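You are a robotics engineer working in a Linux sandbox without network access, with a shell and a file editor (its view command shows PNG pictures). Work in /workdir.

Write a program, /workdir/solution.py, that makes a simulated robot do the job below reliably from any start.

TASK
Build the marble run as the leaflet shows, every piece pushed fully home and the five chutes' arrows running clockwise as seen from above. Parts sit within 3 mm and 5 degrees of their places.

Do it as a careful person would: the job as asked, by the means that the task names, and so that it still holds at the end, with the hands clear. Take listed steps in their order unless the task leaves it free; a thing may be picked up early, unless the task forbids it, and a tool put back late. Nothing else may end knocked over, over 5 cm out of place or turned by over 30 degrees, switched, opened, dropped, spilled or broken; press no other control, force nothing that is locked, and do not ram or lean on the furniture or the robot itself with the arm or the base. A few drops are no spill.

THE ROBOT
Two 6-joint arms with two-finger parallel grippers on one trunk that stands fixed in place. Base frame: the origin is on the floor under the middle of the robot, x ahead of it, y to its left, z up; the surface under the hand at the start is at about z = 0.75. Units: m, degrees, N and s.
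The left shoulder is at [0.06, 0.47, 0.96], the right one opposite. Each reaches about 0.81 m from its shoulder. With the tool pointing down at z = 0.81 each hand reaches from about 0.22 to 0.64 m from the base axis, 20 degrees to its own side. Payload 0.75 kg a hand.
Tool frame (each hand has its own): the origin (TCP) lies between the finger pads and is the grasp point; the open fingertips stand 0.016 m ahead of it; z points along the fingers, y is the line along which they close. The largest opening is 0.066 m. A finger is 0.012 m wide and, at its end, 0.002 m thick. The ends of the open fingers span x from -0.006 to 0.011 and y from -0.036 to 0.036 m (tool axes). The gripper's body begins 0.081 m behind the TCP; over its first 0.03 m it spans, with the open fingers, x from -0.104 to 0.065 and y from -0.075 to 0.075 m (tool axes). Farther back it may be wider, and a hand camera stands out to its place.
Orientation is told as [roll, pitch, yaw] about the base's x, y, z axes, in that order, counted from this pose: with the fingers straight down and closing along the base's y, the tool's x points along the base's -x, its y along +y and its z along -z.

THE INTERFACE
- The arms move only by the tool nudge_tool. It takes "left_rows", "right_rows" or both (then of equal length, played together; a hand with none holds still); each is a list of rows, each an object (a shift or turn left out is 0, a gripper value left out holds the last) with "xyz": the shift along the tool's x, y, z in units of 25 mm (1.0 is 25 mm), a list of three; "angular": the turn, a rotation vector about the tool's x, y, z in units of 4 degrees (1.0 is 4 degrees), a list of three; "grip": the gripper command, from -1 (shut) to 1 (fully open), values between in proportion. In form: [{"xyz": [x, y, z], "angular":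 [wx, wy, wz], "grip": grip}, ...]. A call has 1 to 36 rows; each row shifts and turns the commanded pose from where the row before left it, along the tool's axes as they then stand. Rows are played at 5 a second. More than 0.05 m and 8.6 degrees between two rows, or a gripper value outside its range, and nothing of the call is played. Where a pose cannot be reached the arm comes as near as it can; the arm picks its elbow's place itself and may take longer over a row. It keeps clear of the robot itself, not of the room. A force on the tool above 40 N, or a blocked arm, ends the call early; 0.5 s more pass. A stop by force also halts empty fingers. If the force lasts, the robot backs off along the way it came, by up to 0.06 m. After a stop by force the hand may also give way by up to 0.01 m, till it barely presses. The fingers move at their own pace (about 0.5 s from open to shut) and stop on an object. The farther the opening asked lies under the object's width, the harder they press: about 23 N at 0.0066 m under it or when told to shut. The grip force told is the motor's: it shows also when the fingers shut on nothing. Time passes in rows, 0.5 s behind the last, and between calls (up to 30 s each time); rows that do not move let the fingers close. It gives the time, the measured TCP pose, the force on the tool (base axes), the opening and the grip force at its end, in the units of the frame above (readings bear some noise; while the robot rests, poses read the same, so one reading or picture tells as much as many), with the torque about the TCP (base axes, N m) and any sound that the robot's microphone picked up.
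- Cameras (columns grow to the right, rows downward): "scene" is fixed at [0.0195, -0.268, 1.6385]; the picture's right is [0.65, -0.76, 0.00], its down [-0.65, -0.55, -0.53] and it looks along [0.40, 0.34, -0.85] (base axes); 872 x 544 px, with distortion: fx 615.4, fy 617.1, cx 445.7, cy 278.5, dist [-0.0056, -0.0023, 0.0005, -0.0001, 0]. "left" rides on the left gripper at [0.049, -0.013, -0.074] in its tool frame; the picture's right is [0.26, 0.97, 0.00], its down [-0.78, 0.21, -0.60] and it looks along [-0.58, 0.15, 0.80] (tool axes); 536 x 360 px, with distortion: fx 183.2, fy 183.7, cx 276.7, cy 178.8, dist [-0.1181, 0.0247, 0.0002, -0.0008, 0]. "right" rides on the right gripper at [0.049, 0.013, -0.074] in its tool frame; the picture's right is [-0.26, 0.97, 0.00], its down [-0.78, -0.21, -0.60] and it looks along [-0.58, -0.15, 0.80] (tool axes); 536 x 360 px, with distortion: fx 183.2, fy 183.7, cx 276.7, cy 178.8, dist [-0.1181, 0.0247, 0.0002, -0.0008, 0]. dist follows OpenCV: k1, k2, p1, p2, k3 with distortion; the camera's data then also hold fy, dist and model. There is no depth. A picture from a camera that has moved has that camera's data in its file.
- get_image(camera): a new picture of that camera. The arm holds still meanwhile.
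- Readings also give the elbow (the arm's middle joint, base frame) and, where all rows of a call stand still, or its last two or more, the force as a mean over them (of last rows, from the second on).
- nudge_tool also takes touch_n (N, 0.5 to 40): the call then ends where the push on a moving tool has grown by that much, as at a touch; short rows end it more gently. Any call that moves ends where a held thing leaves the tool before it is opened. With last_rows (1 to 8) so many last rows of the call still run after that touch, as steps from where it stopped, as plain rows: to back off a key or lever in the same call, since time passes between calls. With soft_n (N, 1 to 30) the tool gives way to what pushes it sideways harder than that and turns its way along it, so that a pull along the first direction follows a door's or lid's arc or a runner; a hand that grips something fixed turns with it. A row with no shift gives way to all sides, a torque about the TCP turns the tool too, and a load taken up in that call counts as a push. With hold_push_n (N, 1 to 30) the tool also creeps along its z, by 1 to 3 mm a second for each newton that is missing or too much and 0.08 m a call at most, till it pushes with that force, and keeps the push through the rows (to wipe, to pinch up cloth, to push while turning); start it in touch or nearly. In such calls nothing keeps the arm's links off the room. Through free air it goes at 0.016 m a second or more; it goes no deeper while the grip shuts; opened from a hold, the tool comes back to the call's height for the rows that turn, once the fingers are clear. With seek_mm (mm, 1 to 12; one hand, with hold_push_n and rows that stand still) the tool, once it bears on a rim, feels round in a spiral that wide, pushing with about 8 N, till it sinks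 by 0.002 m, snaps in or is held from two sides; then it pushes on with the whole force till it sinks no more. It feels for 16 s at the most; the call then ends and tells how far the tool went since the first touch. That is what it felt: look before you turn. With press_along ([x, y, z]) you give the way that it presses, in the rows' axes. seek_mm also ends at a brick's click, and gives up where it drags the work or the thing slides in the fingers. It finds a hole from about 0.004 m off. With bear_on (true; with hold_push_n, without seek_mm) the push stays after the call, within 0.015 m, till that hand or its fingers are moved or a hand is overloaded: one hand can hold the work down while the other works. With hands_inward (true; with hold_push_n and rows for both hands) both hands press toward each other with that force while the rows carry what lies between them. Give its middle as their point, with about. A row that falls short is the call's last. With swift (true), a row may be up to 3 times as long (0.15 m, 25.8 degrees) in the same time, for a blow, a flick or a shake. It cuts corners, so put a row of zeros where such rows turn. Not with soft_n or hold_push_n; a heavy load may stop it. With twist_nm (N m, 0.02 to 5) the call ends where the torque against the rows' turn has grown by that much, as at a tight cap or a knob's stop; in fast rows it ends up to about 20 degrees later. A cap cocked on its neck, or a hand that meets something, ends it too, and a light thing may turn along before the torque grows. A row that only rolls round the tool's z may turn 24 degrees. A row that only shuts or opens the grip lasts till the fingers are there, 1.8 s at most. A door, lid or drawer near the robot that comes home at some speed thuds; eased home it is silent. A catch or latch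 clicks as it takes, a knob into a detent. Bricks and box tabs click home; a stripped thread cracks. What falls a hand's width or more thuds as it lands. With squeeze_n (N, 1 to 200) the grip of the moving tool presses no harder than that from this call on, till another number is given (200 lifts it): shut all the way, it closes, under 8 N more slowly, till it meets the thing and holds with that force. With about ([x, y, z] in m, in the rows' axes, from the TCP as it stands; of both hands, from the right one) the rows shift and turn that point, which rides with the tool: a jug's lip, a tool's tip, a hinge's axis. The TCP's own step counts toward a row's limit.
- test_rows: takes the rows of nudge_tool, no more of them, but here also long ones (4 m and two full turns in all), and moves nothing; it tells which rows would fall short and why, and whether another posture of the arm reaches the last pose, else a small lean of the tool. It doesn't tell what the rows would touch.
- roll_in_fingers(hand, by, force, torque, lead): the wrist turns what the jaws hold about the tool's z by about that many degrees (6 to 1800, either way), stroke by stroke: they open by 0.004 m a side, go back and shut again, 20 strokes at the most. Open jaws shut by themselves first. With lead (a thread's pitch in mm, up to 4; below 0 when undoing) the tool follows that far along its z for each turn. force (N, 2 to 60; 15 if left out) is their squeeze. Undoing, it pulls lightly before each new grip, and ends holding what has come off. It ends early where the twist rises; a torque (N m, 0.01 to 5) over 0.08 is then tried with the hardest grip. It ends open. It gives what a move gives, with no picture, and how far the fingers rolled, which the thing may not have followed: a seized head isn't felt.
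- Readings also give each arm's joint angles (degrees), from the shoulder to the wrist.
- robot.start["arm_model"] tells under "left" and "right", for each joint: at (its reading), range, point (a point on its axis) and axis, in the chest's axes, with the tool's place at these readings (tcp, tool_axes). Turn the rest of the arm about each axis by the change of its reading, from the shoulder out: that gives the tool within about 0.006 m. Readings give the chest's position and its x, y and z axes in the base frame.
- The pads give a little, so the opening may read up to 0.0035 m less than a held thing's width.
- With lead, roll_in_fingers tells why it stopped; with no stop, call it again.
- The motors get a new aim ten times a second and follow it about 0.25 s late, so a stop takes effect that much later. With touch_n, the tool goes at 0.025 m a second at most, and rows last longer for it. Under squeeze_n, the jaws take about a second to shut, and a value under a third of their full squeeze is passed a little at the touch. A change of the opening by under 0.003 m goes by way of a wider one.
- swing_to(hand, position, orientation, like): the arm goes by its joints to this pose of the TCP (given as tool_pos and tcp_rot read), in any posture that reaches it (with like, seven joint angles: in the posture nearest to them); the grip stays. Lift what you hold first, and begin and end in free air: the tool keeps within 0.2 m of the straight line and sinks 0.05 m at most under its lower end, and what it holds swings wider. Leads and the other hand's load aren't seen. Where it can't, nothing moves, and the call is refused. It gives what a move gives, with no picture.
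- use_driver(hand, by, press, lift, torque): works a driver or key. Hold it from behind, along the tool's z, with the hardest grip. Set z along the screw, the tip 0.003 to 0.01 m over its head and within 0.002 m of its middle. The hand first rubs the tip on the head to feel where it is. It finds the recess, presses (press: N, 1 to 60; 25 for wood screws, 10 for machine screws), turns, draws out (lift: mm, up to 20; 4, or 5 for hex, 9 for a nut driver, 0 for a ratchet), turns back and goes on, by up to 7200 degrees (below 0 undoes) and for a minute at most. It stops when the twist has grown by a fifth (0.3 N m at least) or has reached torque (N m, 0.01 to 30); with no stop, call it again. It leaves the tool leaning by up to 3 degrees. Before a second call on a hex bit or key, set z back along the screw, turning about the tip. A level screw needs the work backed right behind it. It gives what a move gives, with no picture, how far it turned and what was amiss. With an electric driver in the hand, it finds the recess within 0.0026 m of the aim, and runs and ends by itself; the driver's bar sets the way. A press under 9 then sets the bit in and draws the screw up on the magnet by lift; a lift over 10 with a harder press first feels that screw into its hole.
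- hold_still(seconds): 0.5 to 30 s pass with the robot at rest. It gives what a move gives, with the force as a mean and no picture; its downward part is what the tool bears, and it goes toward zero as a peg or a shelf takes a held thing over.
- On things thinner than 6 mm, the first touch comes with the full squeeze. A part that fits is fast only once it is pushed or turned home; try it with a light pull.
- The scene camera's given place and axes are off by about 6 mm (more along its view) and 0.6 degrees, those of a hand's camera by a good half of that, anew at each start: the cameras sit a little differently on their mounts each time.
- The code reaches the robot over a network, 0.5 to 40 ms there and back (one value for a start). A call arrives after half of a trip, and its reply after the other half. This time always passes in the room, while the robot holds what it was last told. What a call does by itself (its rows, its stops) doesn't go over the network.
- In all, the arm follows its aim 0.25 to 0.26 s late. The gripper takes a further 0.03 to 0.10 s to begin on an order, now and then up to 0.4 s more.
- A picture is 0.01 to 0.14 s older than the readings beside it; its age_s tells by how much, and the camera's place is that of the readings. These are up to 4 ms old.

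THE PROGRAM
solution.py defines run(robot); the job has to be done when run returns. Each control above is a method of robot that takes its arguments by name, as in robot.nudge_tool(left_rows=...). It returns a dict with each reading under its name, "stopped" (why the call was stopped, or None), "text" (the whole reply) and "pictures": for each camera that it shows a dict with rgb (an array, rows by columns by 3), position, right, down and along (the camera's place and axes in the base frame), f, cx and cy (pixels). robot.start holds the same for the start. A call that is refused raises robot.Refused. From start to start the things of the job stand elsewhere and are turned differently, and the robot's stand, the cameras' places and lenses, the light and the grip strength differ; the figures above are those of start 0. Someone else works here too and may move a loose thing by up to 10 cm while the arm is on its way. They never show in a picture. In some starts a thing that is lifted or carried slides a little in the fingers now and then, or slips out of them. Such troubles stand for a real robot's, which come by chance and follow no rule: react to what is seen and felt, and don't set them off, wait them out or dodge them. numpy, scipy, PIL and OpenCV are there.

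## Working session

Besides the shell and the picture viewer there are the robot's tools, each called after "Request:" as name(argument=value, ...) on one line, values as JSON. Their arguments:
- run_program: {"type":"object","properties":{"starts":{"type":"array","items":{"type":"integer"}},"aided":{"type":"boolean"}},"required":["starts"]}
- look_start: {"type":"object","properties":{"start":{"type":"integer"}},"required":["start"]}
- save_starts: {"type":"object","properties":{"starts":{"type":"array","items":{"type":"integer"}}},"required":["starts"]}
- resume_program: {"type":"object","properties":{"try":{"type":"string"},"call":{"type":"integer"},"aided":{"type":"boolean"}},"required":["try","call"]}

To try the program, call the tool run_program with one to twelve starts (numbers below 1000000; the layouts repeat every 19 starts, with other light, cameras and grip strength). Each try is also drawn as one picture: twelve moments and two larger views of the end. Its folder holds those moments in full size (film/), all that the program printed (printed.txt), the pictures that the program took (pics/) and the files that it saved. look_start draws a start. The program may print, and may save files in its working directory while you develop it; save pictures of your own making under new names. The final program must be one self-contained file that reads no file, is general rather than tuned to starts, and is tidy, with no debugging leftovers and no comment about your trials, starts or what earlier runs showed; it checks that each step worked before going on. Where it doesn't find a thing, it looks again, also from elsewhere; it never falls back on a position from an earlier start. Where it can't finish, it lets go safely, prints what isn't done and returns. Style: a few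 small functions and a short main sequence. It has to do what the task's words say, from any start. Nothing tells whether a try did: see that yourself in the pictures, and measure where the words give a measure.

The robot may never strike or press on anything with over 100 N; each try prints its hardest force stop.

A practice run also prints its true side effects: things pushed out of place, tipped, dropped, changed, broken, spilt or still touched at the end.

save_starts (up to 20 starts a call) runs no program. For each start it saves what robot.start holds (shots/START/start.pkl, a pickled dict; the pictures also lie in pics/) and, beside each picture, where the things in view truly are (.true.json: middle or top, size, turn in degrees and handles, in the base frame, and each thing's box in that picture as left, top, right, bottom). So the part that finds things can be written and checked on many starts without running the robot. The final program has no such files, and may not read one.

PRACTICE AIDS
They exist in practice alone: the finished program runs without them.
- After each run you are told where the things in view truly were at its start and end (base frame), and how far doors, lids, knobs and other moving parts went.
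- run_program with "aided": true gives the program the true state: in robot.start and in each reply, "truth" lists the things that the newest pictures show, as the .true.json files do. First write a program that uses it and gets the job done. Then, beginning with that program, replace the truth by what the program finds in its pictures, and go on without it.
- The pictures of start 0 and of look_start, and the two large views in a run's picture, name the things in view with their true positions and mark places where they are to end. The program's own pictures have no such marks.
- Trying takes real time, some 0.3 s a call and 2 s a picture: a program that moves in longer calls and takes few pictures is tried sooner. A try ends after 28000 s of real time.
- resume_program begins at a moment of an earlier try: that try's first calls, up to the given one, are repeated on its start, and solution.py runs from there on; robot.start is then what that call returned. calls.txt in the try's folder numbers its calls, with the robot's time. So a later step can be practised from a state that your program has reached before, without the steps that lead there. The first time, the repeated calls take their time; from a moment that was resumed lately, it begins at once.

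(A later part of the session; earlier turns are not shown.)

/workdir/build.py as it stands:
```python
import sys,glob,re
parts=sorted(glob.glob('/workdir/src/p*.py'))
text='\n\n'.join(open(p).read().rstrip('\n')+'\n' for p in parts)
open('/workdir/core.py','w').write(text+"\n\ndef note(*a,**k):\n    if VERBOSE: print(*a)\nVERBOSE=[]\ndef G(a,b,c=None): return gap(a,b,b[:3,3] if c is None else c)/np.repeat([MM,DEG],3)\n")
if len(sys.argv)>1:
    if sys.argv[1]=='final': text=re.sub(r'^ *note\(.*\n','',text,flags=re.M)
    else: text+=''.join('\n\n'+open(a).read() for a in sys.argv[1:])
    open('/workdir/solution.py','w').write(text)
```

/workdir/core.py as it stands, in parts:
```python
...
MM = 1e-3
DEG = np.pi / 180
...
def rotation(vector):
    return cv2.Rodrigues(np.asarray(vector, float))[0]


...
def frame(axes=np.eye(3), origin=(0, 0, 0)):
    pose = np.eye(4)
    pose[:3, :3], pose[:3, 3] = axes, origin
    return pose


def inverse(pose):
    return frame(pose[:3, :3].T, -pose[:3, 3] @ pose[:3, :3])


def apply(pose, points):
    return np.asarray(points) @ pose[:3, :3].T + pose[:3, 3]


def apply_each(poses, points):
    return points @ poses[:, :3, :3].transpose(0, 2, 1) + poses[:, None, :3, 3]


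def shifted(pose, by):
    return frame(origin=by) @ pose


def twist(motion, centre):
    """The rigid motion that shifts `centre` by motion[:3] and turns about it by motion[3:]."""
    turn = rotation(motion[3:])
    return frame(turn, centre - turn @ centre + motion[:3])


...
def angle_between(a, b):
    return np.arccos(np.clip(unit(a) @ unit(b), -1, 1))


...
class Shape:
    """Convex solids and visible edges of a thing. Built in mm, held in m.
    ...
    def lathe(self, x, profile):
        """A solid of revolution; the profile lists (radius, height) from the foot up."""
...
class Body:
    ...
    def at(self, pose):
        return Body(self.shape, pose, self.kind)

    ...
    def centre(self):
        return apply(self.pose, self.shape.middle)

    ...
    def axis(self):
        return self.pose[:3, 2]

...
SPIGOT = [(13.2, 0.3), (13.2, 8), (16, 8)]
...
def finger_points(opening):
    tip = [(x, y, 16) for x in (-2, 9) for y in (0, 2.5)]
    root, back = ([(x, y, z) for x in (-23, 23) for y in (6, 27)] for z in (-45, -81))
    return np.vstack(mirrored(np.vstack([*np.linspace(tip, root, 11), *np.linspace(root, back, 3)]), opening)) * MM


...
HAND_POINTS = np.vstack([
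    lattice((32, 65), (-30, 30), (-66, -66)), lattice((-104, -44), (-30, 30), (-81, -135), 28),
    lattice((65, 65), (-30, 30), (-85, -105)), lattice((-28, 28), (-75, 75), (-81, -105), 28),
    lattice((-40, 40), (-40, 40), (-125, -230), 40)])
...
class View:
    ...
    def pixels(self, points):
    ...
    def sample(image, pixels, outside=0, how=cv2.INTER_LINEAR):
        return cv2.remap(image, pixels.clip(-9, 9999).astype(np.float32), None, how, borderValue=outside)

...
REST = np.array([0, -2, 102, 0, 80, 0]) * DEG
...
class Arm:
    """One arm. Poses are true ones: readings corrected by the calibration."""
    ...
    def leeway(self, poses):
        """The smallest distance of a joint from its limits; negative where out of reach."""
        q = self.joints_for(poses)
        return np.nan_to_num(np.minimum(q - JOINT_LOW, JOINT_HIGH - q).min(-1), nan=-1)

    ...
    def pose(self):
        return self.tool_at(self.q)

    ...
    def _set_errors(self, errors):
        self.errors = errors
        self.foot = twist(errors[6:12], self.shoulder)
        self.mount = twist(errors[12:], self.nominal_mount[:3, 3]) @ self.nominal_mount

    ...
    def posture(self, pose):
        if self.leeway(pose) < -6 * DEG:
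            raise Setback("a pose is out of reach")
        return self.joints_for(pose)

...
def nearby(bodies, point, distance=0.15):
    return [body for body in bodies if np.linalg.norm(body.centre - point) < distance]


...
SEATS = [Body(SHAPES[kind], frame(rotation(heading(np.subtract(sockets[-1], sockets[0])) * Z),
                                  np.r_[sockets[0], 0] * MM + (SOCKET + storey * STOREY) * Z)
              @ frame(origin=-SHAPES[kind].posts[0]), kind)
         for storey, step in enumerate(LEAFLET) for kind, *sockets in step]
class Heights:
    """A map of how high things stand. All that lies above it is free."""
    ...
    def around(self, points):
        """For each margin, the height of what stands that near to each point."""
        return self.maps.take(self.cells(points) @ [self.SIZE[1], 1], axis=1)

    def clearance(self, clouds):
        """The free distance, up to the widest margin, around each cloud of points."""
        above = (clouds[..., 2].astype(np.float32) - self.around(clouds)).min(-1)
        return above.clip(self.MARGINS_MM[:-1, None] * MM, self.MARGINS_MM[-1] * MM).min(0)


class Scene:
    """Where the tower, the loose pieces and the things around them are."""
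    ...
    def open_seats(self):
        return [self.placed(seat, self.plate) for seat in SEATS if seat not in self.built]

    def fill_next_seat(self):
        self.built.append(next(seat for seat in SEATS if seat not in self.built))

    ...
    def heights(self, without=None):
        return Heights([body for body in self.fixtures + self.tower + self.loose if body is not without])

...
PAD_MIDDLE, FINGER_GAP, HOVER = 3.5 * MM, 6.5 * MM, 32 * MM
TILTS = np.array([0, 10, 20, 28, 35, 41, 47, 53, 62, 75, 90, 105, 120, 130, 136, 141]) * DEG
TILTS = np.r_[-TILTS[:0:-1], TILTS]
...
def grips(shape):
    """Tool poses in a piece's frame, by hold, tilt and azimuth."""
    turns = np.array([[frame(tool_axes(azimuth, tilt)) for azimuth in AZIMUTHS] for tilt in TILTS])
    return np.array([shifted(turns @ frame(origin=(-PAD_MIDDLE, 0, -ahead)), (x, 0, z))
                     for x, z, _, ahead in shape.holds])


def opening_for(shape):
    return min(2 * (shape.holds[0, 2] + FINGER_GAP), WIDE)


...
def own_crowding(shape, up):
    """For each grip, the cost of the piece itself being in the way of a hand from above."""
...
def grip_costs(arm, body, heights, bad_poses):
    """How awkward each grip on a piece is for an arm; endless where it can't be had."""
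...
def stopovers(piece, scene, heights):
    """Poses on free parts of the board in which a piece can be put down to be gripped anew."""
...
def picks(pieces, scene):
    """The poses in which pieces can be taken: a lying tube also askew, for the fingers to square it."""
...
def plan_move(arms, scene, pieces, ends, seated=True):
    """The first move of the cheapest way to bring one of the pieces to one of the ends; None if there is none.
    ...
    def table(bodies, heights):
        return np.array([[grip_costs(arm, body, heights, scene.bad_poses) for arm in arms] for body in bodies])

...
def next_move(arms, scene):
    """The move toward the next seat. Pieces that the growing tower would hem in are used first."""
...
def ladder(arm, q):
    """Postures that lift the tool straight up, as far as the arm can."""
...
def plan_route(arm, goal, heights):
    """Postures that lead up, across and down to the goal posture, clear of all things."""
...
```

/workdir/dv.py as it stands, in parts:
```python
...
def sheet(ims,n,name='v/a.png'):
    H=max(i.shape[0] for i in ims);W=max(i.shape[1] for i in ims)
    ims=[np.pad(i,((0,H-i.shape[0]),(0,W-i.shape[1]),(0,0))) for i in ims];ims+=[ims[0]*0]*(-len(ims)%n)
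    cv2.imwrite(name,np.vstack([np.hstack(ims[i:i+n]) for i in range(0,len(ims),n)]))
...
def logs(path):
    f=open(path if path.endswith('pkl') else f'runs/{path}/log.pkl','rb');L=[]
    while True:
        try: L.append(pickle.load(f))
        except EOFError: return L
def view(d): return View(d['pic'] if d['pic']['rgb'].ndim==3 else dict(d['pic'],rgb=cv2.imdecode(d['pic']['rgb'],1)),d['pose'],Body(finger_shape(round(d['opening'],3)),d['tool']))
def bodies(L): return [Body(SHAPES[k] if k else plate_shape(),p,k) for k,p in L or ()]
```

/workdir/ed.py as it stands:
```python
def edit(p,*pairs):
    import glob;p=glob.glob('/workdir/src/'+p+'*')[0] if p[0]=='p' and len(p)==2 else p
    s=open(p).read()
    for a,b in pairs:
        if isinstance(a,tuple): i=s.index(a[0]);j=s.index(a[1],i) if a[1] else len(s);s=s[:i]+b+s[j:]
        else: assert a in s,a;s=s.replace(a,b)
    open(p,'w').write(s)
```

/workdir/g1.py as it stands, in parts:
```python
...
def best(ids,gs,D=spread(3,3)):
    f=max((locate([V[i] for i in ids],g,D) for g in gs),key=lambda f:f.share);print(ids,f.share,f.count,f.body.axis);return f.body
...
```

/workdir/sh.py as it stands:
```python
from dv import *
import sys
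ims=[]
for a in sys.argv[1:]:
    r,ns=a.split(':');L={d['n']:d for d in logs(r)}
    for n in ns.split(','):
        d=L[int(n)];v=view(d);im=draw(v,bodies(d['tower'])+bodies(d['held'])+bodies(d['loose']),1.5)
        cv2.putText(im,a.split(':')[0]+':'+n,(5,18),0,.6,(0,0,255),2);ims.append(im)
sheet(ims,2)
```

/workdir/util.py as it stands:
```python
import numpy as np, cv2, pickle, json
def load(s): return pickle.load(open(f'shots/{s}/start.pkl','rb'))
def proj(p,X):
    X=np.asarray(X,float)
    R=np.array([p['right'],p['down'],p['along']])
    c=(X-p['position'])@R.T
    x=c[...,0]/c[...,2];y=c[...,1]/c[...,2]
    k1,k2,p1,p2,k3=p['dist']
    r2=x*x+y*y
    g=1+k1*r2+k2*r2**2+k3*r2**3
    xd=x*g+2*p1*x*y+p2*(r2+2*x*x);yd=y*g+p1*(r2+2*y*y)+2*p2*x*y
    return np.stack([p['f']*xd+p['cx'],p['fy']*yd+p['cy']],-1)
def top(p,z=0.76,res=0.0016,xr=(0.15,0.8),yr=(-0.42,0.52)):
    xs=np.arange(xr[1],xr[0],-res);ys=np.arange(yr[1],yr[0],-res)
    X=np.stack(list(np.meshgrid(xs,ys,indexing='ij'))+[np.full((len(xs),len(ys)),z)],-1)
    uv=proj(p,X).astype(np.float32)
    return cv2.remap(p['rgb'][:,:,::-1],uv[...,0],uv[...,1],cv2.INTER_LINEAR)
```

```bash
cd /workdir && python - <<'E'
from ed import edit
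edit('p2',('holds=[(0, 17, 16, 9)], rests=(0, 118)).lathe(0, SPIGOT + [(16, 17), (2, 44)])','holds=[(0, 17.5, 16, 10)], rests=(0, 118)).lathe(0, SPIGOT + [(16, 18.5), (1.7, 44)])'))
edit('p9',('(0, 6, 1.8))','(0, 6, 4))'))
E
python build.py; cat > pl3.py <<'E'
from dv import *
import glob,sys,time,core,os
from util import load
class R: start=load(0)
def setup(r,n=0):
    L=logs(r+'/log.pkl');d=[d for d in L if d['loose'] and d['n']>=n][0]
    arms=[Arm(R,h) for h in ('left','right')]
    for a in arms: a._set_errors([x for x in L if x['arm']==a.name][-1]['errors']);a.q=REST
    sc=Scene(d['board'],arms[0].foot);sc.loose=bodies(d['loose']);sc.built=SEATS[:len(d['tower'])-1]
    return arms,sc
def play(arms,sc,verbose=False):
    t=time.process_time();n=0;out=[];ok=True
    core.note=(lambda *a:print(*a)) if verbose else (lambda *a:out.append(a))
    while sc.open_seats and n<50:
        seat=sc.open_seats[0];m=next_move(arms,sc);n+=1
        if m is None: print('NO PLAN',seat.kind,len(sc.tower),[(apply(inverse(sc.board.pose),p.centre)/MM,p.axis) for p in sc.loose if p.kind==seat.kind][:2]);ok=False;sc.fill_next_seat();sc.loose.remove([p for p in sc.loose if p.kind==seat.kind][0]);continue
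        a=m.arm
        try:
            for o in arms:
                if o is not a and o.q is not REST: plan_route(o,REST,sc.heights());o.q=REST
            w=plan_route(a,a.posture(shifted(m.piece.pose@m.grip,HOVER*Z)),sc.heights())
            a.q=a.posture(m.piece.pose@m.grip);a.load=m.piece.at(inverse(m.tool)@m.goal);a.opening=.031
            w2=plan_route(a,a.posture(shifted(m.tool,HOVER*Z)),sc.heights(m.piece))
        except Setback as e: print('   ROUTE',e,seat.kind,len(sc.tower),a.load);ok=False
        a.q=a.posture(shifted(m.tool,HOVER*Z));a.load=None;sc.loose.remove(m.piece)
        if m.final: sc.fill_next_seat()
        else: sc.loose.append(m.piece.at(m.goal))
    print(' '.join(f"{a[1][:3]}{a[2][0].upper()}{a[3][5:]}/{a[7][5:]}{'' if a[-1]=='SEAT' else '>'}" for a in out if float(a[3][5:])>3),'moves',n,'cpu %.0f'%(time.process_time()-t),flush=True)
    return ok
if __name__=='__main__':
    for r in sorted(glob.glob('runs/'+sys.argv[1])):
        print('==',r);play(*setup(r),len(sys.argv)>2)
E
cat > t3.py <<'E'
from pl3 import *
for r in ('017_start2','017_start8','017_start4','017_start9'):
    arms,sc=setup('runs/'+r)
    p=max([p for p in sc.loose if p.kind=='tube'],key=lambda p:p.centre[0])
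    print(r,apply(inverse(sc.board.pose),p.centre)/MM,p.axis,apply(inverse(arms[0].foot),p.centre),apply(inverse(arms[1].foot),p.centre))
    a=arms[0]
    for pc,tk,h in picks([p],sc):
        poses=tk.pose@grips(p.shape);own=np.isfinite(own_crowding(p.shape,tuple(tk.pose[2,:3].round(1))))
        P=poses[own];lw=np.minimum(a.leeway(P),a.leeway(shifted(P,.06*Z)));k=lw>0
        fc=h.clearance(apply_each(P[k],finger_points(opening_for(p.shape))));hc=h.clearance(apply_each(P[k],HAND_POINTS))
        c=grip_costs(a,tk,h,[])
        print(' own',own.sum(),'reach',k.sum(),'fingers',(fc>=.00199).sum(),'hand',(hc>=.00399).sum(),'ok',np.isfinite(c).sum(),[(i[0],int(TILTS[i[1]]/DEG),i[2]*15,c[tuple(i)].round(1)) for i in np.argwhere(np.isfinite(c))][:14])
E
OMP_NUM_THREADS=1 python t3.py; grep plan runs/017_start8/notes.txt | head -8;  grep plan runs/017_start4/notes.txt | head -8
```

```text
017_start2 [143.51 110.75   9.55] [ 0.97  0.25 -0.01] [0.67 0.1  0.77] [0.67 0.07 0.77]
 own 288 reach 0 fingers 0 hand 0 ok 0 []
 own 288 reach 19 fingers 11 hand 1 ok 0 []
 own 288 reach 0 fingers 0 hand 0 ok 0 []
017_start8 [141.02 118.23   9.62] [1.   0.02 0.  ] [0.67 0.11 0.77] [0.66 0.1  0.77]
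 own 288 reach 24 fingers 13 hand 5 ok 5 [(2, -130, 90, 7.0), (2, -119, 75, 8.6), (2, 119, 255, 8.3), (2, 136, 270, 5.5), (2, 141, 270, 6.9)]
 own 288 reach 32 fingers 22 hand 2 ok 1 [(2, 130, 285, 8.2)]
 own 288 reach 0 fingers 0 hand 0 ok 0 []
017_start4 [148.78 123.74  10.36] [ 1.   -0.01 -0.02] [0.62 0.06 0.76] [0.62 0.05 0.77]
 own 288 reach 26 fingers 13 hand 8 ok 5 [(2, -130, 90, 6.0), (2, -119, 75, 6.9), (2, 119, 255, 6.4), (2, 136, 270, 5.5), (2, 141, 270, 6.1)]
 own 288 reach 45 fingers 24 hand 3 ok 2 [(2, -119, 90, 6.5), (2, 119, 270, 7.5)]
 own 288 reach 0 fingers 0 hand 0 ok 0 []
017_start9 [145.26 110.08  16.54] [-0.01  0.01  1.  ] [0.66 0.08 0.77] [0.66 0.09 0.77]
 own 1512 reach 77 fingers 72 hand 23 ok 23 [(0, -41, 330, 4.4), (0, 41, 150, 4.9), (0, 41, 165, 6.1), (0, 47, 150, 3.9), (0, 47, 180, 6.6), (0, 53, 135, 6.0), (0, 53, 150, 3.9), (1, -47, 315, 6.4), (1, -47, 330, 4.4), (1, -41, 330, 4.6), (1, 41, 150, 4.6), (1, 41, 165, 4.7), (1, 47, 135, 6.7), (1, 47, 150, 4.0)]
47 plan tube left cost 18.7 pick 5.5 hold 2 tilt 136 az 270 from [648. 116. 766.] up 0.0 to [345. 199. 772.] up 0.0
59 plan tube left cost 1.5 pick 0.2 hold 0 tilt 35 az 75 from [ 306. -104.  772.] up 1.0 SEAT
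78 plan tube right cost 0.8 pick 0.1 hold 0 tilt 28 az 150 from [ 582. -306.  778.] up 1.0 SEAT
99 plan dish left cost 0.5 pick 0.1 hold 0 tilt 20 az 345 from [383. -21. 774.] up 1.0 SEAT
118 plan tube right cost 0.5 pick 0.1 hold 0 tilt 20 az 255 from [ 316. -310.  772.] up 1.0 SEAT
141 plan tube left cost 1.8 pick 1.0 hold 0 tilt 35 az 30 from [ 307. -163.  773.] up 1.0 SEAT
162 plan tube right cost 0.6 pick 0.1 hold 0 tilt 28 az 300 from [ 548. -197.  778.] up 1.0 SEAT
186 plan tube right cost 0.6 pick 0.1 hold 0 tilt 28 az 210 from [ 457. -209.  778.] up 1.0 SEAT
50 plan tube left cost 20.1 pick 6.4 hold 2 tilt 120 az 255 from [613.  44. 766.] up -0.0 to [324.  53. 772.] up 0.0
62 plan tube right cost 0.8 pick 0.1 hold 0 tilt 28 az 255 from [ 524. -273.  778.] up 1.0 SEAT
81 plan tube right cost 0.3 pick 0.1 hold 0 tilt 20 az 180 from [ 490. -379.  778.] up 1.0 SEAT
102 plan dish right cost 1.6 pick 0.0 hold 0 tilt 20 az 150 from [295. -56. 773.] up 1.0 SEAT
122 plan tube right cost 0.3 pick 0.1 hold 0 tilt 20 az 330 from [ 415. -327.  778.] up 1.0 SEAT
142 plan tube right cost 0.6 pick 0.1 hold 0 tilt 28 az 345 from [ 458. -273.  778.] up 1.0 SEAT
161 plan tube right cost 0.3 pick 0.1 hold 0 tilt 20 az 345 from [ 363. -215.  778.] up 1.0 SEAT
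180 plan blue left cost 4.8 pick 3.4 hold 1 tilt 10 az 180 from [524. 175. 777.] up 1.0 SEAT
```

```bash
cd /workdir && grep -E -B2 "SETB" runs/017*/notes.txt | grep -v -E "push|line|^--" | cut -c1-190; cat > t4.py <<'E'
from pl3 import *
arms,sc=setup('runs/017_start2')
p=max([p for p in sc.loose if p.kind=='tube'],key=lambda p:p.centre[0]);a=arms[0]
for ang in (0,-15,-22,-30,-40,-50):
    tk=p.at(twist(np.r_[0,0,0,ang*DEG*Z],p.centre)@p.pose)
    for nm,h in (('all',sc.heights(p)),('bare',Heights(sc.fixtures+sc.tower)),('none',Heights([]))):
        c=grip_costs(a,tk,h,[]);print(ang,nm,np.isfinite(c).sum(),c.min().round(1),np.unravel_index(c.argmin(),c.shape))
E
OMP_NUM_THREADS=1 python t4.py; python sh.py 017_start2:14,16,18 017_start8:49
```

```text
runs/017_start10/notes.txt-105 plan tube left cost 0.5 pick 0.1 hold 0 tilt 20 az 210 from [384. 154. 778.] up 1.0 SEAT
runs/017_start10/notes.txt-108     pick 0.13 91 [ 3.9 -2.9 -0.1  0.2  0.1  0. ]
runs/017_start10/notes.txt:108 SETBACK the tube piece isn't where it was
runs/017_start10/notes.txt:467 SETBACK the spire piece doesn't go in
runs/017_start10/notes.txt:546 SETBACK the spire piece doesn't go in
runs/017_start10/notes.txt:623 SETBACK the spire piece doesn't go in
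runs/017_start11/notes.txt-217     closed 0.0302 [-1.2 -0.5 -0.4 -0.1  0.   0. ]
runs/017_start11/notes.txt-218    # ['stopped in row 9 (right hand): the held thing left the tool; the commanded pose is now the measured one']
runs/017_start11/notes.txt:219 SETBACK stopped in row 9 (right hand): the held thing left the tool; the commanded pose is now the measured one
runs/017_start14/notes.txt-112 plan tube right cost 0.3 pick 0.1 hold 0 tilt 20 az 300 from [ 502. -277.  778.] up 1.0 SEAT
runs/017_start14/notes.txt-115     pick 0.14 91 [ 1.1  0.5 -0.   0.1 -0.   0. ]
runs/017_start14/notes.txt:115 SETBACK the tube piece isn't where it was
runs/017_start2/notes.txt-353     seat 0.85 500 [-0.2  0.1 -0.  -0.1  0.1 -0. ] [-0.2 -0.  -0.  -0.3  0.2 -0. ]
runs/017_start2/notes.txt-353     check 0.8 175 [ 1.  -0.1 -0.8  1.  -0.2 -0.3]
runs/017_start2/notes.txt:353 SETBACK found no way to fetch the next tube piece
runs/017_start3/notes.txt-283 plan tube right cost 0.3 pick 0.1 hold 0 tilt 20 az 45 from [ 389. -169.  778.] up 1.0 SEAT
runs/017_start3/notes.txt-285     pick 0.08 91 [-1.5 -0.5  0.   0.  -0.1 -0. ]
runs/017_start3/notes.txt:285 SETBACK the tube piece isn't where it was
runs/017_start6/notes.txt-65 plan tube right cost 4.4 pick 0.7 hold 1 tilt 41 az 240 from [ 412. -273.  778.] up 1.0 SEAT
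runs/017_start6/notes.txt-68     pick 0.23 96 [ 7.2 -3.5  0.2  0.   0.2 -0. ]
runs/017_start6/notes.txt:68 SETBACK the tube piece isn't where it was
runs/017_start8/notes.txt-162 plan tube right cost 0.6 pick 0.1 hold 0 tilt 28 az 300 from [ 548. -197.  778.] up 1.0 SEAT
runs/017_start8/notes.txt-165     pick 0.14 95 [-2.2  4.8  1.1 -1.  -0.1 -0. ]
runs/017_start8/notes.txt:165 SETBACK the tube piece isn't where it was
runs/017_start9/notes.txt-139 plan tube left cost 1.7 pick 0.8 hold 0 tilt 35 az 60 from [ 298. -101.  773.] up 1.0 SEAT
runs/017_start9/notes.txt-143     pick 0.11 94 [-0.1  3.1 -0.2 -0.   0.1 -0. ]
runs/017_start9/notes.txt:143 SETBACK the tube piece isn't where it was
runs/017_start9/notes.txt:469 SETBACK the spire piece doesn't go in
0 all 0 inf (0, 0, 0)
0 bare 0 inf (0, 0, 0)
0 none 0 inf (0, 0, 0)
-15 all 0 inf (0, 0, 0)
-15 bare 5 4.9 (2, 28, 17)
-15 none 6 4.7 (2, 29, 17)
-22 all 0 inf (0, 0, 0)
-22 bare 7 4.3 (2, 29, 18)
-22 none 8 3.9 (2, 30, 18)
-30 all 2 6.7 (2, 28, 17)
-30 bare 10 3.6 (2, 29, 18)
-30 none 11 3.3 (2, 30, 18)
-40 all 2 7.9 (2, 29, 19)
-40 bare 13 3.2 (2, 29, 18)
-40 none 13 3.2 (2, 29, 18)
-50 all 0 inf (0, 0, 0)
-50 bare 11 3.3 (2, 29, 18)
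-50 none 13 3.3 (2, 29, 18)Traceback (most recent call last):
  File "/workdir/sh.py", line 7, in <module>
    d=L[int(n)];v=view(d);im=draw(v,bodies(d['tower'])+bodies(d['held'])+bodies(d['loose']),1.5)
      ~^^^^^^^^
KeyError: 14
```

```bash
cd /workdir && cat ed.py && python - <<'E'
from ed import edit
edit('p8',
(('def picks(','def plan_move('),'''def approaches(piece):
    """The poses in which a piece can be taken: a lying tube also askew, for the fingers to square it."""
    skews = (-20, 20, -35, 35) if piece.kind == "tube" and abs(piece.axis[2]) < 0.3 else ()
    return [piece] + [piece.at(twist(np.r_[0, 0, 0, skew * DEG * Z], piece.centre) @ piece.pose) for skew in skews]


'''),
('''    starts = [(piece, taken, table([taken], heights) + 4 * (taken is not piece)) for piece, taken, heights in picks(pieces, scene)]
''','''    starts = [(piece, taken, table([taken], scene.heights(piece)) + 12 * angle_between(piece.axis, taken.axis))
              for piece in pieces for taken in approaches(piece)]
'''),
(('def plan_clearing(','def ladder('),'''def blockers(arms, scene, body):
    """The loose pieces that are in the way of the best grip on a body."""
    bare = Heights(scene.fixtures + scene.tower)
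    options = [(grip_costs(arm, taken, bare, []), arm, taken) for arm in arms for taken in approaches(body)]
    costs, arm, taken = min(options, key=lambda option: option[0].min())
    return [piece for piece in nearby(scene.loose, body.centre, 0.3) if piece is not body
            and grip_costs(arm, taken, Heights([piece]), []).flat[costs.argmin()] > costs.min() + 1]


def plan_clearing(arms, scene, blocked):
    """A move that takes a loose piece out of the way of the blocked bodies; None if there is none."""
    for body in blocked:
        for piece in blockers(arms, scene, body):
            spots = [spot for spot in stopovers(piece, scene, scene.heights())
                     if not nearby([body], spot.centre, 0.25) and not nearby([scene.plate], spot.centre, 0.16)]
            if move := plan_move(arms, scene, [piece], spots, seated=False):
                return move
    return None


def next_move(arms, scene):
    """The move toward the next seat. Pieces that the growing tower would hem in are used first."""
    seat, finished = scene.open_seats[0], Heights(scene.fixtures + scene.tower + scene.open_seats)
    pieces = [piece for piece in scene.loose if piece.kind == seat.kind]
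    urgent = [piece for piece in pieces if min(grip_costs(arm, piece, finished, []).min() for arm in arms) > 4]
    return (plan_clearing(arms, scene, urgent) or plan_move(arms, scene, urgent, [seat])
            or plan_move(arms, scene, pieces, [seat]) or plan_clearing(arms, scene, pieces and pieces + [seat]))


'''))
E
python build.py; (OMP_NUM_THREADS=1 python pl3.py '017_start[1-5]' > a1.txt 2>&1 & OMP_NUM_THREADS=1 python pl3.py '017_start[6-9]' > a2.txt 2>&1; wait); OMP_NUM_THREADS=1 python pl3.py '017_start1?' >a3.txt 2>&1; cat a1.txt a2.txt a3.txt
```

```text
def edit(p,*pairs):
    import glob;p=glob.glob('/workdir/src/'+p+'*')[0] if p[0]=='p' and len(p)==2 else p
    s=open(p).read()
    for a,b in pairs:
        if isinstance(a,tuple): i=s.index(a[0]);j=s.index(a[1],i) if a[1] else len(s);s=s[:i]+b+s[j:]
        else: assert a in s,a;s=s.replace(a,b)
    open(p,'w').write(s)
== runs/017_start1
tubL3.2/41 bluL5.5/-28> yelL5.9/47 tubR5.1/-47> purL4.9/0> tubL6.2/-47> funR3.2/47 moves 22 cpu 21
== runs/017_start2
tubL23.3/130s> yelL3.6/35 moves 21 cpu 14
== runs/017_start3
yelL3.1/53 moves 18 cpu 8
== runs/017_start4
tubL18.9/-120> yelL4.3/0> tubL9.3/-120> funL3.2/53 moves 22 cpu 19
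== runs/017_start5
tubR3.8/53 tubR8.3/-105> moves 19 cpu 11
== runs/017_start6
tubR4.4/41 tubL4.0/35 bluL5.2/-20> tubR4.9/-10> yelL3.2/41 moves 20 cpu 13
== runs/017_start7
bluL4.6/10> yelL5.6/0> tubR7.3/-90 moves 20 cpu 17
== runs/017_start8
tubL19.1/-120> yelL6.5/20> moves 21 cpu 16
== runs/017_start9
yelL4.6/41 tubL5.4/47 tubR8.3/-90 moves 18 cpu 13
== runs/017_start10
tubL3.9/41 tubL4.4/47 tubR4.8/28> tubR3.2/41 moves 19 cpu 10
== runs/017_start11
spiR13.6/-136> spiR6.4/75 moves 19 cpu 11
== runs/017_start14
bluL15.7/105> bluL6.3/53> oraL20.8/-90> oraL6.3/-47> funL6.0/75 moves 22 cpu 27
```

```bash
cd /workdir && cat > cov.py <<'E'
from pl3 import *
rng=np.random.default_rng(int(sys.argv[1]));core.note=lambda *a:0
runs=sorted(glob.glob('runs/017*'));S={r:setup(r) for r in runs};out=[]
t0=time.time()
while time.time()-t0<float(sys.argv[2]):
    r=runs[rng.integers(12)];arms,s0=S[r];sc=Scene(s0.board.pose,arms[0].foot);k=rng.integers(18);sc.built=SEATS[:k];sc.loose=list(s0.loose)
    sc.loose.sort(key=lambda p:-p.centre[0]*(p.axis[2]<.5))
    for s in SEATS[:k+1]: sc.loose.remove([p for p in sc.loose if p.kind==s.kind][0])
    sh=SEATS[k].shape;h=sc.heights()
    while True:
        roll=rng.choice(sh.rests);ax=rotation(rng.uniform(-4,4)*Z)@rotation(roll*X);xy=rng.uniform((-.24,-.36),(.14,.36))
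        b=SEATS[k].at(sc.board.pose@frame(ax,np.r_[xy,0]));sk=b.skin;b=b.at(shifted(b.pose,-sk[:,2].min()*Z));sk=b.skin
        top=h.around(sk)[0];z=top.max()
        if z<.775 and top[sk[:,2]<.003].min()>z-.007: break
    b=b.at(shifted(b.pose,z*Z));sc.loose.append(b);p=b;res='loop';t1=time.process_time()
    for n in range(7):
        m=plan_move(arms,sc,[p],[sc.open_seats[0]]) or plan_clearing(arms,sc,[p,sc.open_seats[0]])
        if m is None: res='nopick' if all(np.isinf(grip_costs(a,t,sc.heights(p),[]).min()) for a in arms for t in approaches(p)) else 'noway';break
        if m.final: res='ok';break
        sc.loose.remove(m.piece);q=m.piece.at(m.goal);sc.loose.append(q)
        if m.piece is p: p=q
    out.append((r,k,b.kind,roll/DEG,xy,res,n,b.pose))
    if res!='ok': print(r[9:],k,b.kind,round(roll/DEG),(xy/MM).round(),round(z,3),res,n,round(time.process_time()-t1),flush=True)
pickle.dump(out,open(f'cov{sys.argv[1]}.pkl','wb'));print(len(out),Counter(o[5] for o in out),Counter(o[6] for o in out))
E
(OMP_NUM_THREADS=1 python cov.py 1 280 > a1.txt 2>&1 & OMP_NUM_THREADS=1 python cov.py 2 280 > a2.txt 2>&1; wait); cat a1.txt a2.txt | sort -k3,4
```

```text
126 Counter({'ok': 113, 'noway': 8, 'nopick': 5}) Counter({0: 66, 1: 52, 2: 6, 3: 2})
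139 Counter({'ok': 127, 'noway': 8, 'nopick': 4}) Counter({0: 79, 1: 54, 2: 6})
start1 6 blue 180 [-194. -336.] 0.756 noway 1 8
start4 6 blue 180 [ 54. 210.] 0.756 noway 2 18
start4 6 blue 180 [-136. -154.] 0.756 noway 0 5
start7 6 blue 180 [-226. -328.] 0.756 noway 0 4
start8 6 blue 180 [ -64. -170.] 0.756 noway 2 13
start10 2 dish 180 [  -5. -246.] 0.756 noway 0 3
start10 2 dish 180 [-201.  -60.] 0.756 noway 2 9
start2 2 dish 180 [119. 126.] 0.756 noway 1 3
start3 2 dish 180 [-224. -282.] 0.75 noway 1 2
start7 2 dish 90 [ 79. 163.] 0.756 nopick 0 0
start1 17 funnel 180 [-134.  152.] 0.756 nopick 0 0
start1 17 funnel 180 [-185.  157.] 0.756 nopick 0 0
start10 17 funnel 180 [ -34. -161.] 0.756 nopick 0 0
start3 17 funnel 180 [-188.  -86.] 0.756 nopick 0 0
start4 17 funnel 180 [-50. 155.] 0.756 nopick 0 0
start8 17 funnel 180 [  55. -135.] 0.756 nopick 0 0
start11 13 purple 180 [-83. 202.] 0.756 noway 2 14
start7 13 purple 180 [ -97. -132.] 0.756 noway 1 9
start8 13 purple 180 [-207. -176.] 0.756 noway 1 10
start10 13 purple 90 [  20. -246.] 0.756 nopick 0 0
start5 8 red 180 [   2. -252.] 0.756 noway 0 4
start10 10 yellow 180 [ -72. -255.] 0.756 noway 0 4
start10 10 yellow 180 [-138.   46.] 0.756 noway 0 3
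start11 10 yellow 180 [  24. -186.] 0.756 noway 0 4
start11 10 yellow 180 [-155.   45.] 0.756 nopick 0 0
```

```bash
cd /workdir && ls shots/3 shots/3/pics; python -c "
import json;d=json.load(open('shots/3/pics/000_scene.true.json'));print(type(d),len(d));print(d if isinstance(d,dict) and 0 else str(d)[:900])"; cat util.py | head -30; ls runs | tr '\n' ' '
```

```text
shots/3:
pics
start.pkl

shots/3/pics:
000_left.json
000_left.png
000_left.true.json
000_right.json
000_right.png
000_right.true.json
000_scene.json
000_scene.png
000_scene.true.json
<class 'dict'> 2
{'time_s': 0.0, 'things': [{'name': 'finish dish', 'centre': [0.359, -0.054, 0.778], 'size': [0.114, 0.054, 0.044], 'yaw': -47.0, 'tilt': 0, 'foot_top_z': [0.756, 0.8], 'box': [380, 297, 446, 351]}, {'name': 'blue chute', 'centre': [0.607, 0.232, 0.775], 'size': [0.132, 0.032, 0.044], 'yaw': -171.0, 'tilt': 4, 'foot_top_z': [0.749, 0.801], 'box': [476, 175, 541, 211]}, {'name': 'red chute', 'centre': [0.321, -0.274, 0.775], 'size': [0.132, 0.032, 0.044], 'yaw': 110.0, 'tilt': 5, 'foot_top_z': [0.748, 0.802], 'box': [385, 410, 451, 504]}, {'name': 'yellow chute', 'centre': [0.433, 0.248, 0.778], 'size': [0.132, 0.032, 0.044], 'yaw': -94.0, 'tilt': 0, 'foot_top_z': [0.756, 0.8], 'box': [408, 172, 432, 230]}, {'name': 'purple chute', 'centre': [0.502, 0.23, 0.778], 'size': [0.132, 0.032, 0.044], 'yaw': 83.0, 'tilt': 0, 'foot_top_z': [0.756, 0.8], 'box': [446, 172, 469, 231]}, {'name': 'oran
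import numpy as np, cv2, pickle, json
def load(s): return pickle.load(open(f'shots/{s}/start.pkl','rb'))
def proj(p,X):
    X=np.asarray(X,float)
    R=np.array([p['right'],p['down'],p['along']])
    c=(X-p['position'])@R.T
    x=c[...,0]/c[...,2];y=c[...,1]/c[...,2]
    k1,k2,p1,p2,k3=p['dist']
    r2=x*x+y*y
    g=1+k1*r2+k2*r2**2+k3*r2**3
    xd=x*g+2*p1*x*y+p2*(r2+2*x*x);yd=y*g+p1*(r2+2*y*y)+2*p2*x*y
    return np.stack([p['f']*xd+p['cx'],p['fy']*yd+p['cy']],-1)
def top(p,z=0.76,res=0.0016,xr=(0.15,0.8),yr=(-0.42,0.52)):
    xs=np.arange(xr[1],xr[0],-res);ys=np.arange(yr[1],yr[0],-res)
    X=np.stack(list(np.meshgrid(xs,ys,indexing='ij'))+[np.full((len(xs),len(ys)),z)],-1)
    uv=proj(p,X).astype(np.float32)
    return cv2.remap(p['rgb'][:,:,::-1],uv[...,0],uv[...,1],cv2.INTER_LINEAR)
002_start14 004_start0 005_start10 005_start15 005_start16 005_start17 006_start10 006_start15 006_start16 006_start6 007_start15 007_start16 008_start16 009_start16 010_start16 011_start16 012_start0 012_start1 012_start11 012_start12 012_start13 012_start14 012_start2 012_start4 012_start9 013_start14 013_start15 014_start0 014_start13 014_start16 015_start0 015_start5 016_start0 017_start1 017_start10 017_start11 017_start14 017_start2 017_start3 017_start4 017_start5 017_start6 017_start7 017_start8 017_start9 
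```

```bash
cd /workdir && cat > lf.py <<'E'
from dv import *
import glob,sys
ims=[]
for r in sorted(sum([glob.glob('runs/'+a) for a in sys.argv[1:]],[])):
    L=[d for d in logs(r+'/log.pkl') if d['board'] is not None and d['n']>48]
    t,y=np.meshgrid(np.linspace(1,0,380),np.linspace(53,-355,490),indexing='ij')
    P=apply(L[0]['board'],np.stack([109+181*t,y,6+256*t],-1)*MM);best=(-1,)
    for d in L:
        loc=apply(inverse(d['pose']),P[::20,::20]);u=loc[...,:2]/loc[...,2:];ok=(loc[...,2]>0)&(abs(u[...,0])<1.7)&(u[...,1]>-1.05)&(u[...,1]<.1)
        s=(ok/loc[...,2]**.8).sum() if (loc[...,2]>0).all() else 0
        if s>best[0]: best=(s,d)
    v=view(best[1]);im=v.sample(v.picture['rgb'][:,:,::-1].copy(),v.pixels(P),0,cv2.INTER_CUBIC);cv2.putText(im,r[9:],(5,20),0,.7,(0,0,255),2);ims.append(im)
sheet(ims,4)
E
python lf.py '017*'; cat > lf2.py <<'E'
from dv import *
from util import load
ims=[]
sift=cv2.SIFT_create();ref=None
for s in range(38):
    im=load(s)['pictures']['scene']['rgb'][:,:,::-1].copy()
    ims.append(im)
cv2.imwrite('v/b.png',np.hstack([ims[0],ims[10]]))
E
python lf2.py
```

```text
(no output)
```

View /workdir/v/a.png

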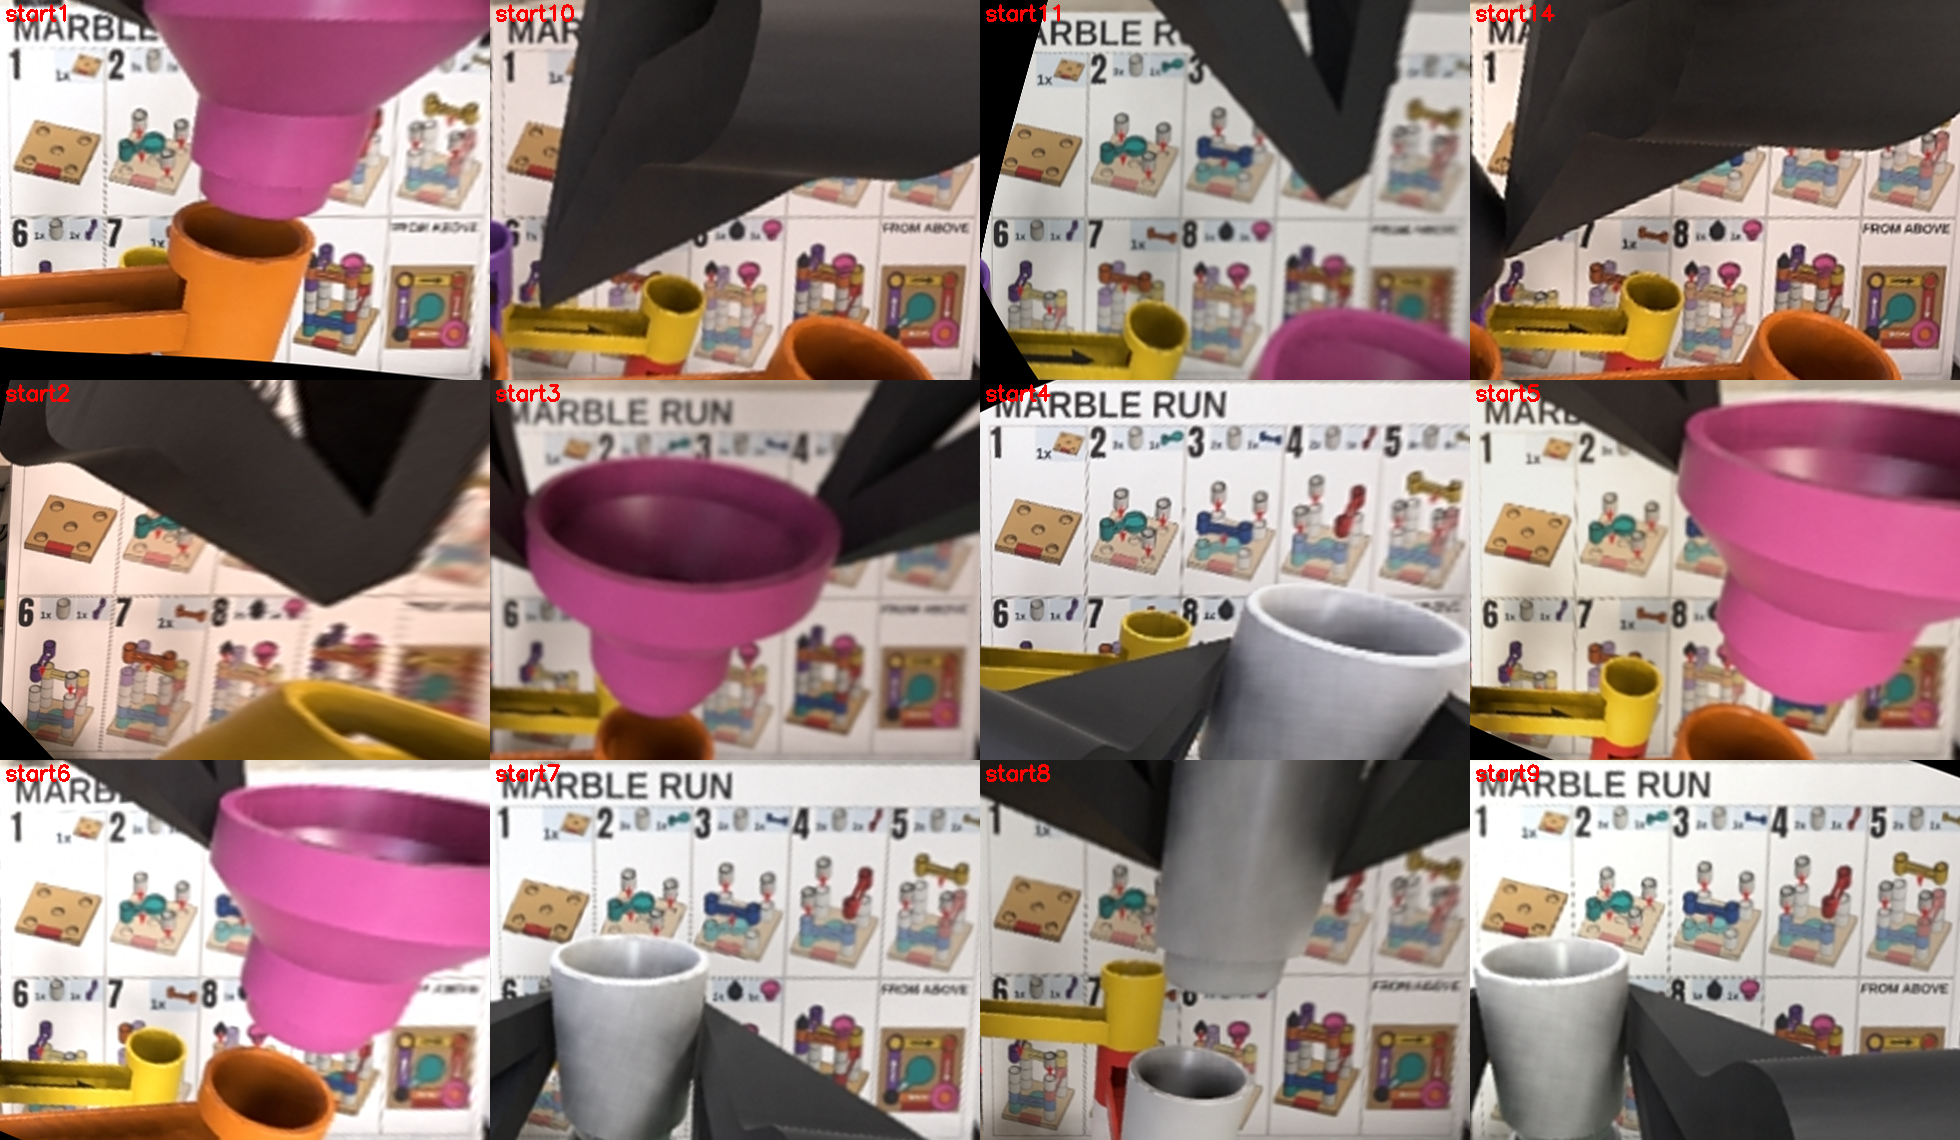

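```bash
cd /workdir && cp -r src src_017 && python - <<'E'
from ed import edit
edit('p2',
('''def chute_shape():
    shape = Shape(posts=(-50, 50), holds=[(x, z, 16, 7) for z in (28, 36, 42) for x in (-50, 50)], rests=(0, 90, -90, 180))
''','''def chute_shape():
    shape = Shape(posts=(-50, 50), holds=[(x, *hold) for x in (-50, 50) for hold in COLUMN_HOLDS], rests=(0, 90, -90, 180))
'''),
('holds=[(0, z, 16, 7) for z in (28, 36, 42)]','holds=[(0, *hold) for hold in COLUMN_HOLDS]'),
('''(16, 8)]

''','''(16, 8)]
COLUMN_HOLDS = [(28, 16, 7), (36, 16, 7), (42, 16, 7), (9, 16, 11)]

'''),
('holds=[(0, 38, 28, 7)]','holds=[(0, 38, 28, 7), (0, 36, 28, 13.5)]'),
)
edit('p8',
('''    return costs + ((shape.holds[:, 1, None, None] - shape.holds[0, 1]) / (12 * MM)) ** 2
''','''    unusual = (((shape.holds - shape.holds[0])[:, [1, 3]] / (12 * MM, 5 * MM)) ** 2).sum(1)
    return costs + unusual[:, None, None]
'''))
E
python build.py; sed -e 's/roll=rng.choice(sh.rests)/roll=sh.rests[-1]/' -e 's/k=rng.integers(18)/k=rng.choice([2,6,8,10,13,15,17,17])/' cov.py > cov2.py; (OMP_NUM_THREADS=1 python cov2.py 3 150 > a1.txt 2>&1 & OMP_NUM_THREADS=1 python cov2.py 4 150 > a2.txt 2>&1; wait); cat a1.txt a2.txt | sort -k3,4; python - <<'E'
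from dv import *
print(Counter(t['name'] for d in logs('017_start3') for t in d['truth']))
E
```

```text
24 Counter({'noway': 24}) Counter({0: 15, 1: 6, 2: 2, 3: 1})
26 Counter({'noway': 26}) Counter({0: 17, 1: 5, 2: 3, 3: 1})
start1 6 blue 180 [ 31. 171.] 0.756 noway 1 10
start14 6 blue 180 [  29. -206.] 0.756 noway 2 17
start14 6 blue 180 [ 11. 159.] 0.756 noway 1 12
start4 6 blue 180 [-172.   78.] 0.756 noway 1 13
start9 6 blue 180 [ 14. 277.] 0.756 noway 1 10
start9 6 blue 180 [-91. 181.] 0.756 noway 0 5
start11 2 dish 180 [-174.  193.] 0.756 noway 2 12
start3 2 dish 180 [-171.  178.] 0.756 noway 3 9
start4 2 dish 180 [103. 275.] 0.756 noway 2 10
start6 2 dish 180 [-208.  317.] 0.756 noway 3 14
start6 2 dish 180 [-210.  207.] 0.75 noway 2 11
start7 2 dish 180 [-44. -50.] 0.772 noway 0 3
start9 2 dish 180 [-127. -134.] 0.756 noway 1 6
start1 17 funnel 180 [-61. 197.] 0.756 noway 0 2
start10 17 funnel 180 [  41. -330.] 0.756 noway 0 2
start11 17 funnel 180 [-176.  334.] 0.756 noway 0 2
start14 17 funnel 180 [  72. -161.] 0.756 noway 0 2
start14 17 funnel 180 [-95. 115.] 0.756 noway 0 2
start2 17 funnel 180 [-100. -299.] 0.756 noway 0 2
start3 17 funnel 180 [ -99. -157.] 0.756 noway 0 2
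start5 17 funnel 180 [  1. 195.] 0.756 noway 0 2
start6 17 funnel 180 [-97. 217.] 0.756 noway 0 2
start8 17 funnel 180 [-237. -314.] 0.75 noway 0 2
start9 17 funnel 180 [-36. 274.] 0.756 noway 0 2
start1 15 orange 180 [-154. -308.] 0.756 noway 0 4
start14 15 orange 180 [  13. -264.] 0.756 noway 0 5
start7 15 orange 180 [-110. -172.] 0.756 noway 0 5
start7 15 orange 180 [-168.  -29.] 0.756 noway 0 5
start9 15 orange 180 [  28. -297.] 0.756 noway 1 9
start11 13 purple 180 [ -48. -309.] 0.756 noway 0 5
start2 13 purple 180 [-36. 315.] 0.756 noway 0 5
start3 13 purple 180 [-207. -238.] 0.756 noway 0 3
start5 13 purple 180 [  25. -149.] 0.756 noway 0 5
start5 13 purple 180 [-32. 303.] 0.756 noway 1 8
start6 13 purple 180 [-110.  179.] 0.756 noway 0 3
start6 13 purple 180 [-220.  130.] 0.75 noway 0 5
start7 13 purple 180 [101. 338.] 0.756 noway 0 3
start8 13 purple 180 [120. 246.] 0.756 noway 0 5
start9 13 purple 180 [ -90. -346.] 0.756 noway 0 4
start9 13 purple 180 [129. 207.] 0.756 noway 0 5
start3 8 red 180 [-156.  333.] 0.756 noway 1 12
start5 8 red 180 [-192.  -14.] 0.756 noway 0 5
start10 10 yellow 180 [  33. -304.] 0.756 noway 0 5
start11 10 yellow 180 [-237. -154.] 0.75 noway 0 4
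start4 10 yellow 180 [ -59. -204.] 0.756 noway 0 4
start4 10 yellow 180 [-197.  121.] 0.756 noway 1 11
start5 10 yellow 180 [129. 115.] 0.756 noway 1 11
start7 10 yellow 180 [-132. -150.] 0.756 noway 2 13
start8 10 yellow 180 [-123.  221.] 0.756 noway 1 11
start9 10 yellow 180 [-116.  106.] 0.756 noway 0 4
Counter({'column tube': 1050, 'finish dish': 105, 'blue chute': 105, 'red chute': 105, 'yellow chute': 105, 'purple chute': 105, 'orange chute': 105})
```

```bash
cd /workdir && python - <<'E'
from ed import edit
edit('p2',('(9, 16, 11)]','(2.5, 13.2, 13)]'),('rests=(0, 67, 180)','rests=(0, 67, 95, 180)'))
E
python build.py; (OMP_NUM_THREADS=1 python cov2.py 3 120 > a1.txt 2>&1 & OMP_NUM_THREADS=1 python cov2.py 4 120 > a2.txt 2>&1; wait); cat a1.txt a2.txt | sort -k3,4
```

```text
22 Counter({'ok': 22}) Counter({1: 12, 2: 10})
23 Counter({'ok': 23}) Counter({1: 17, 2: 6})
```

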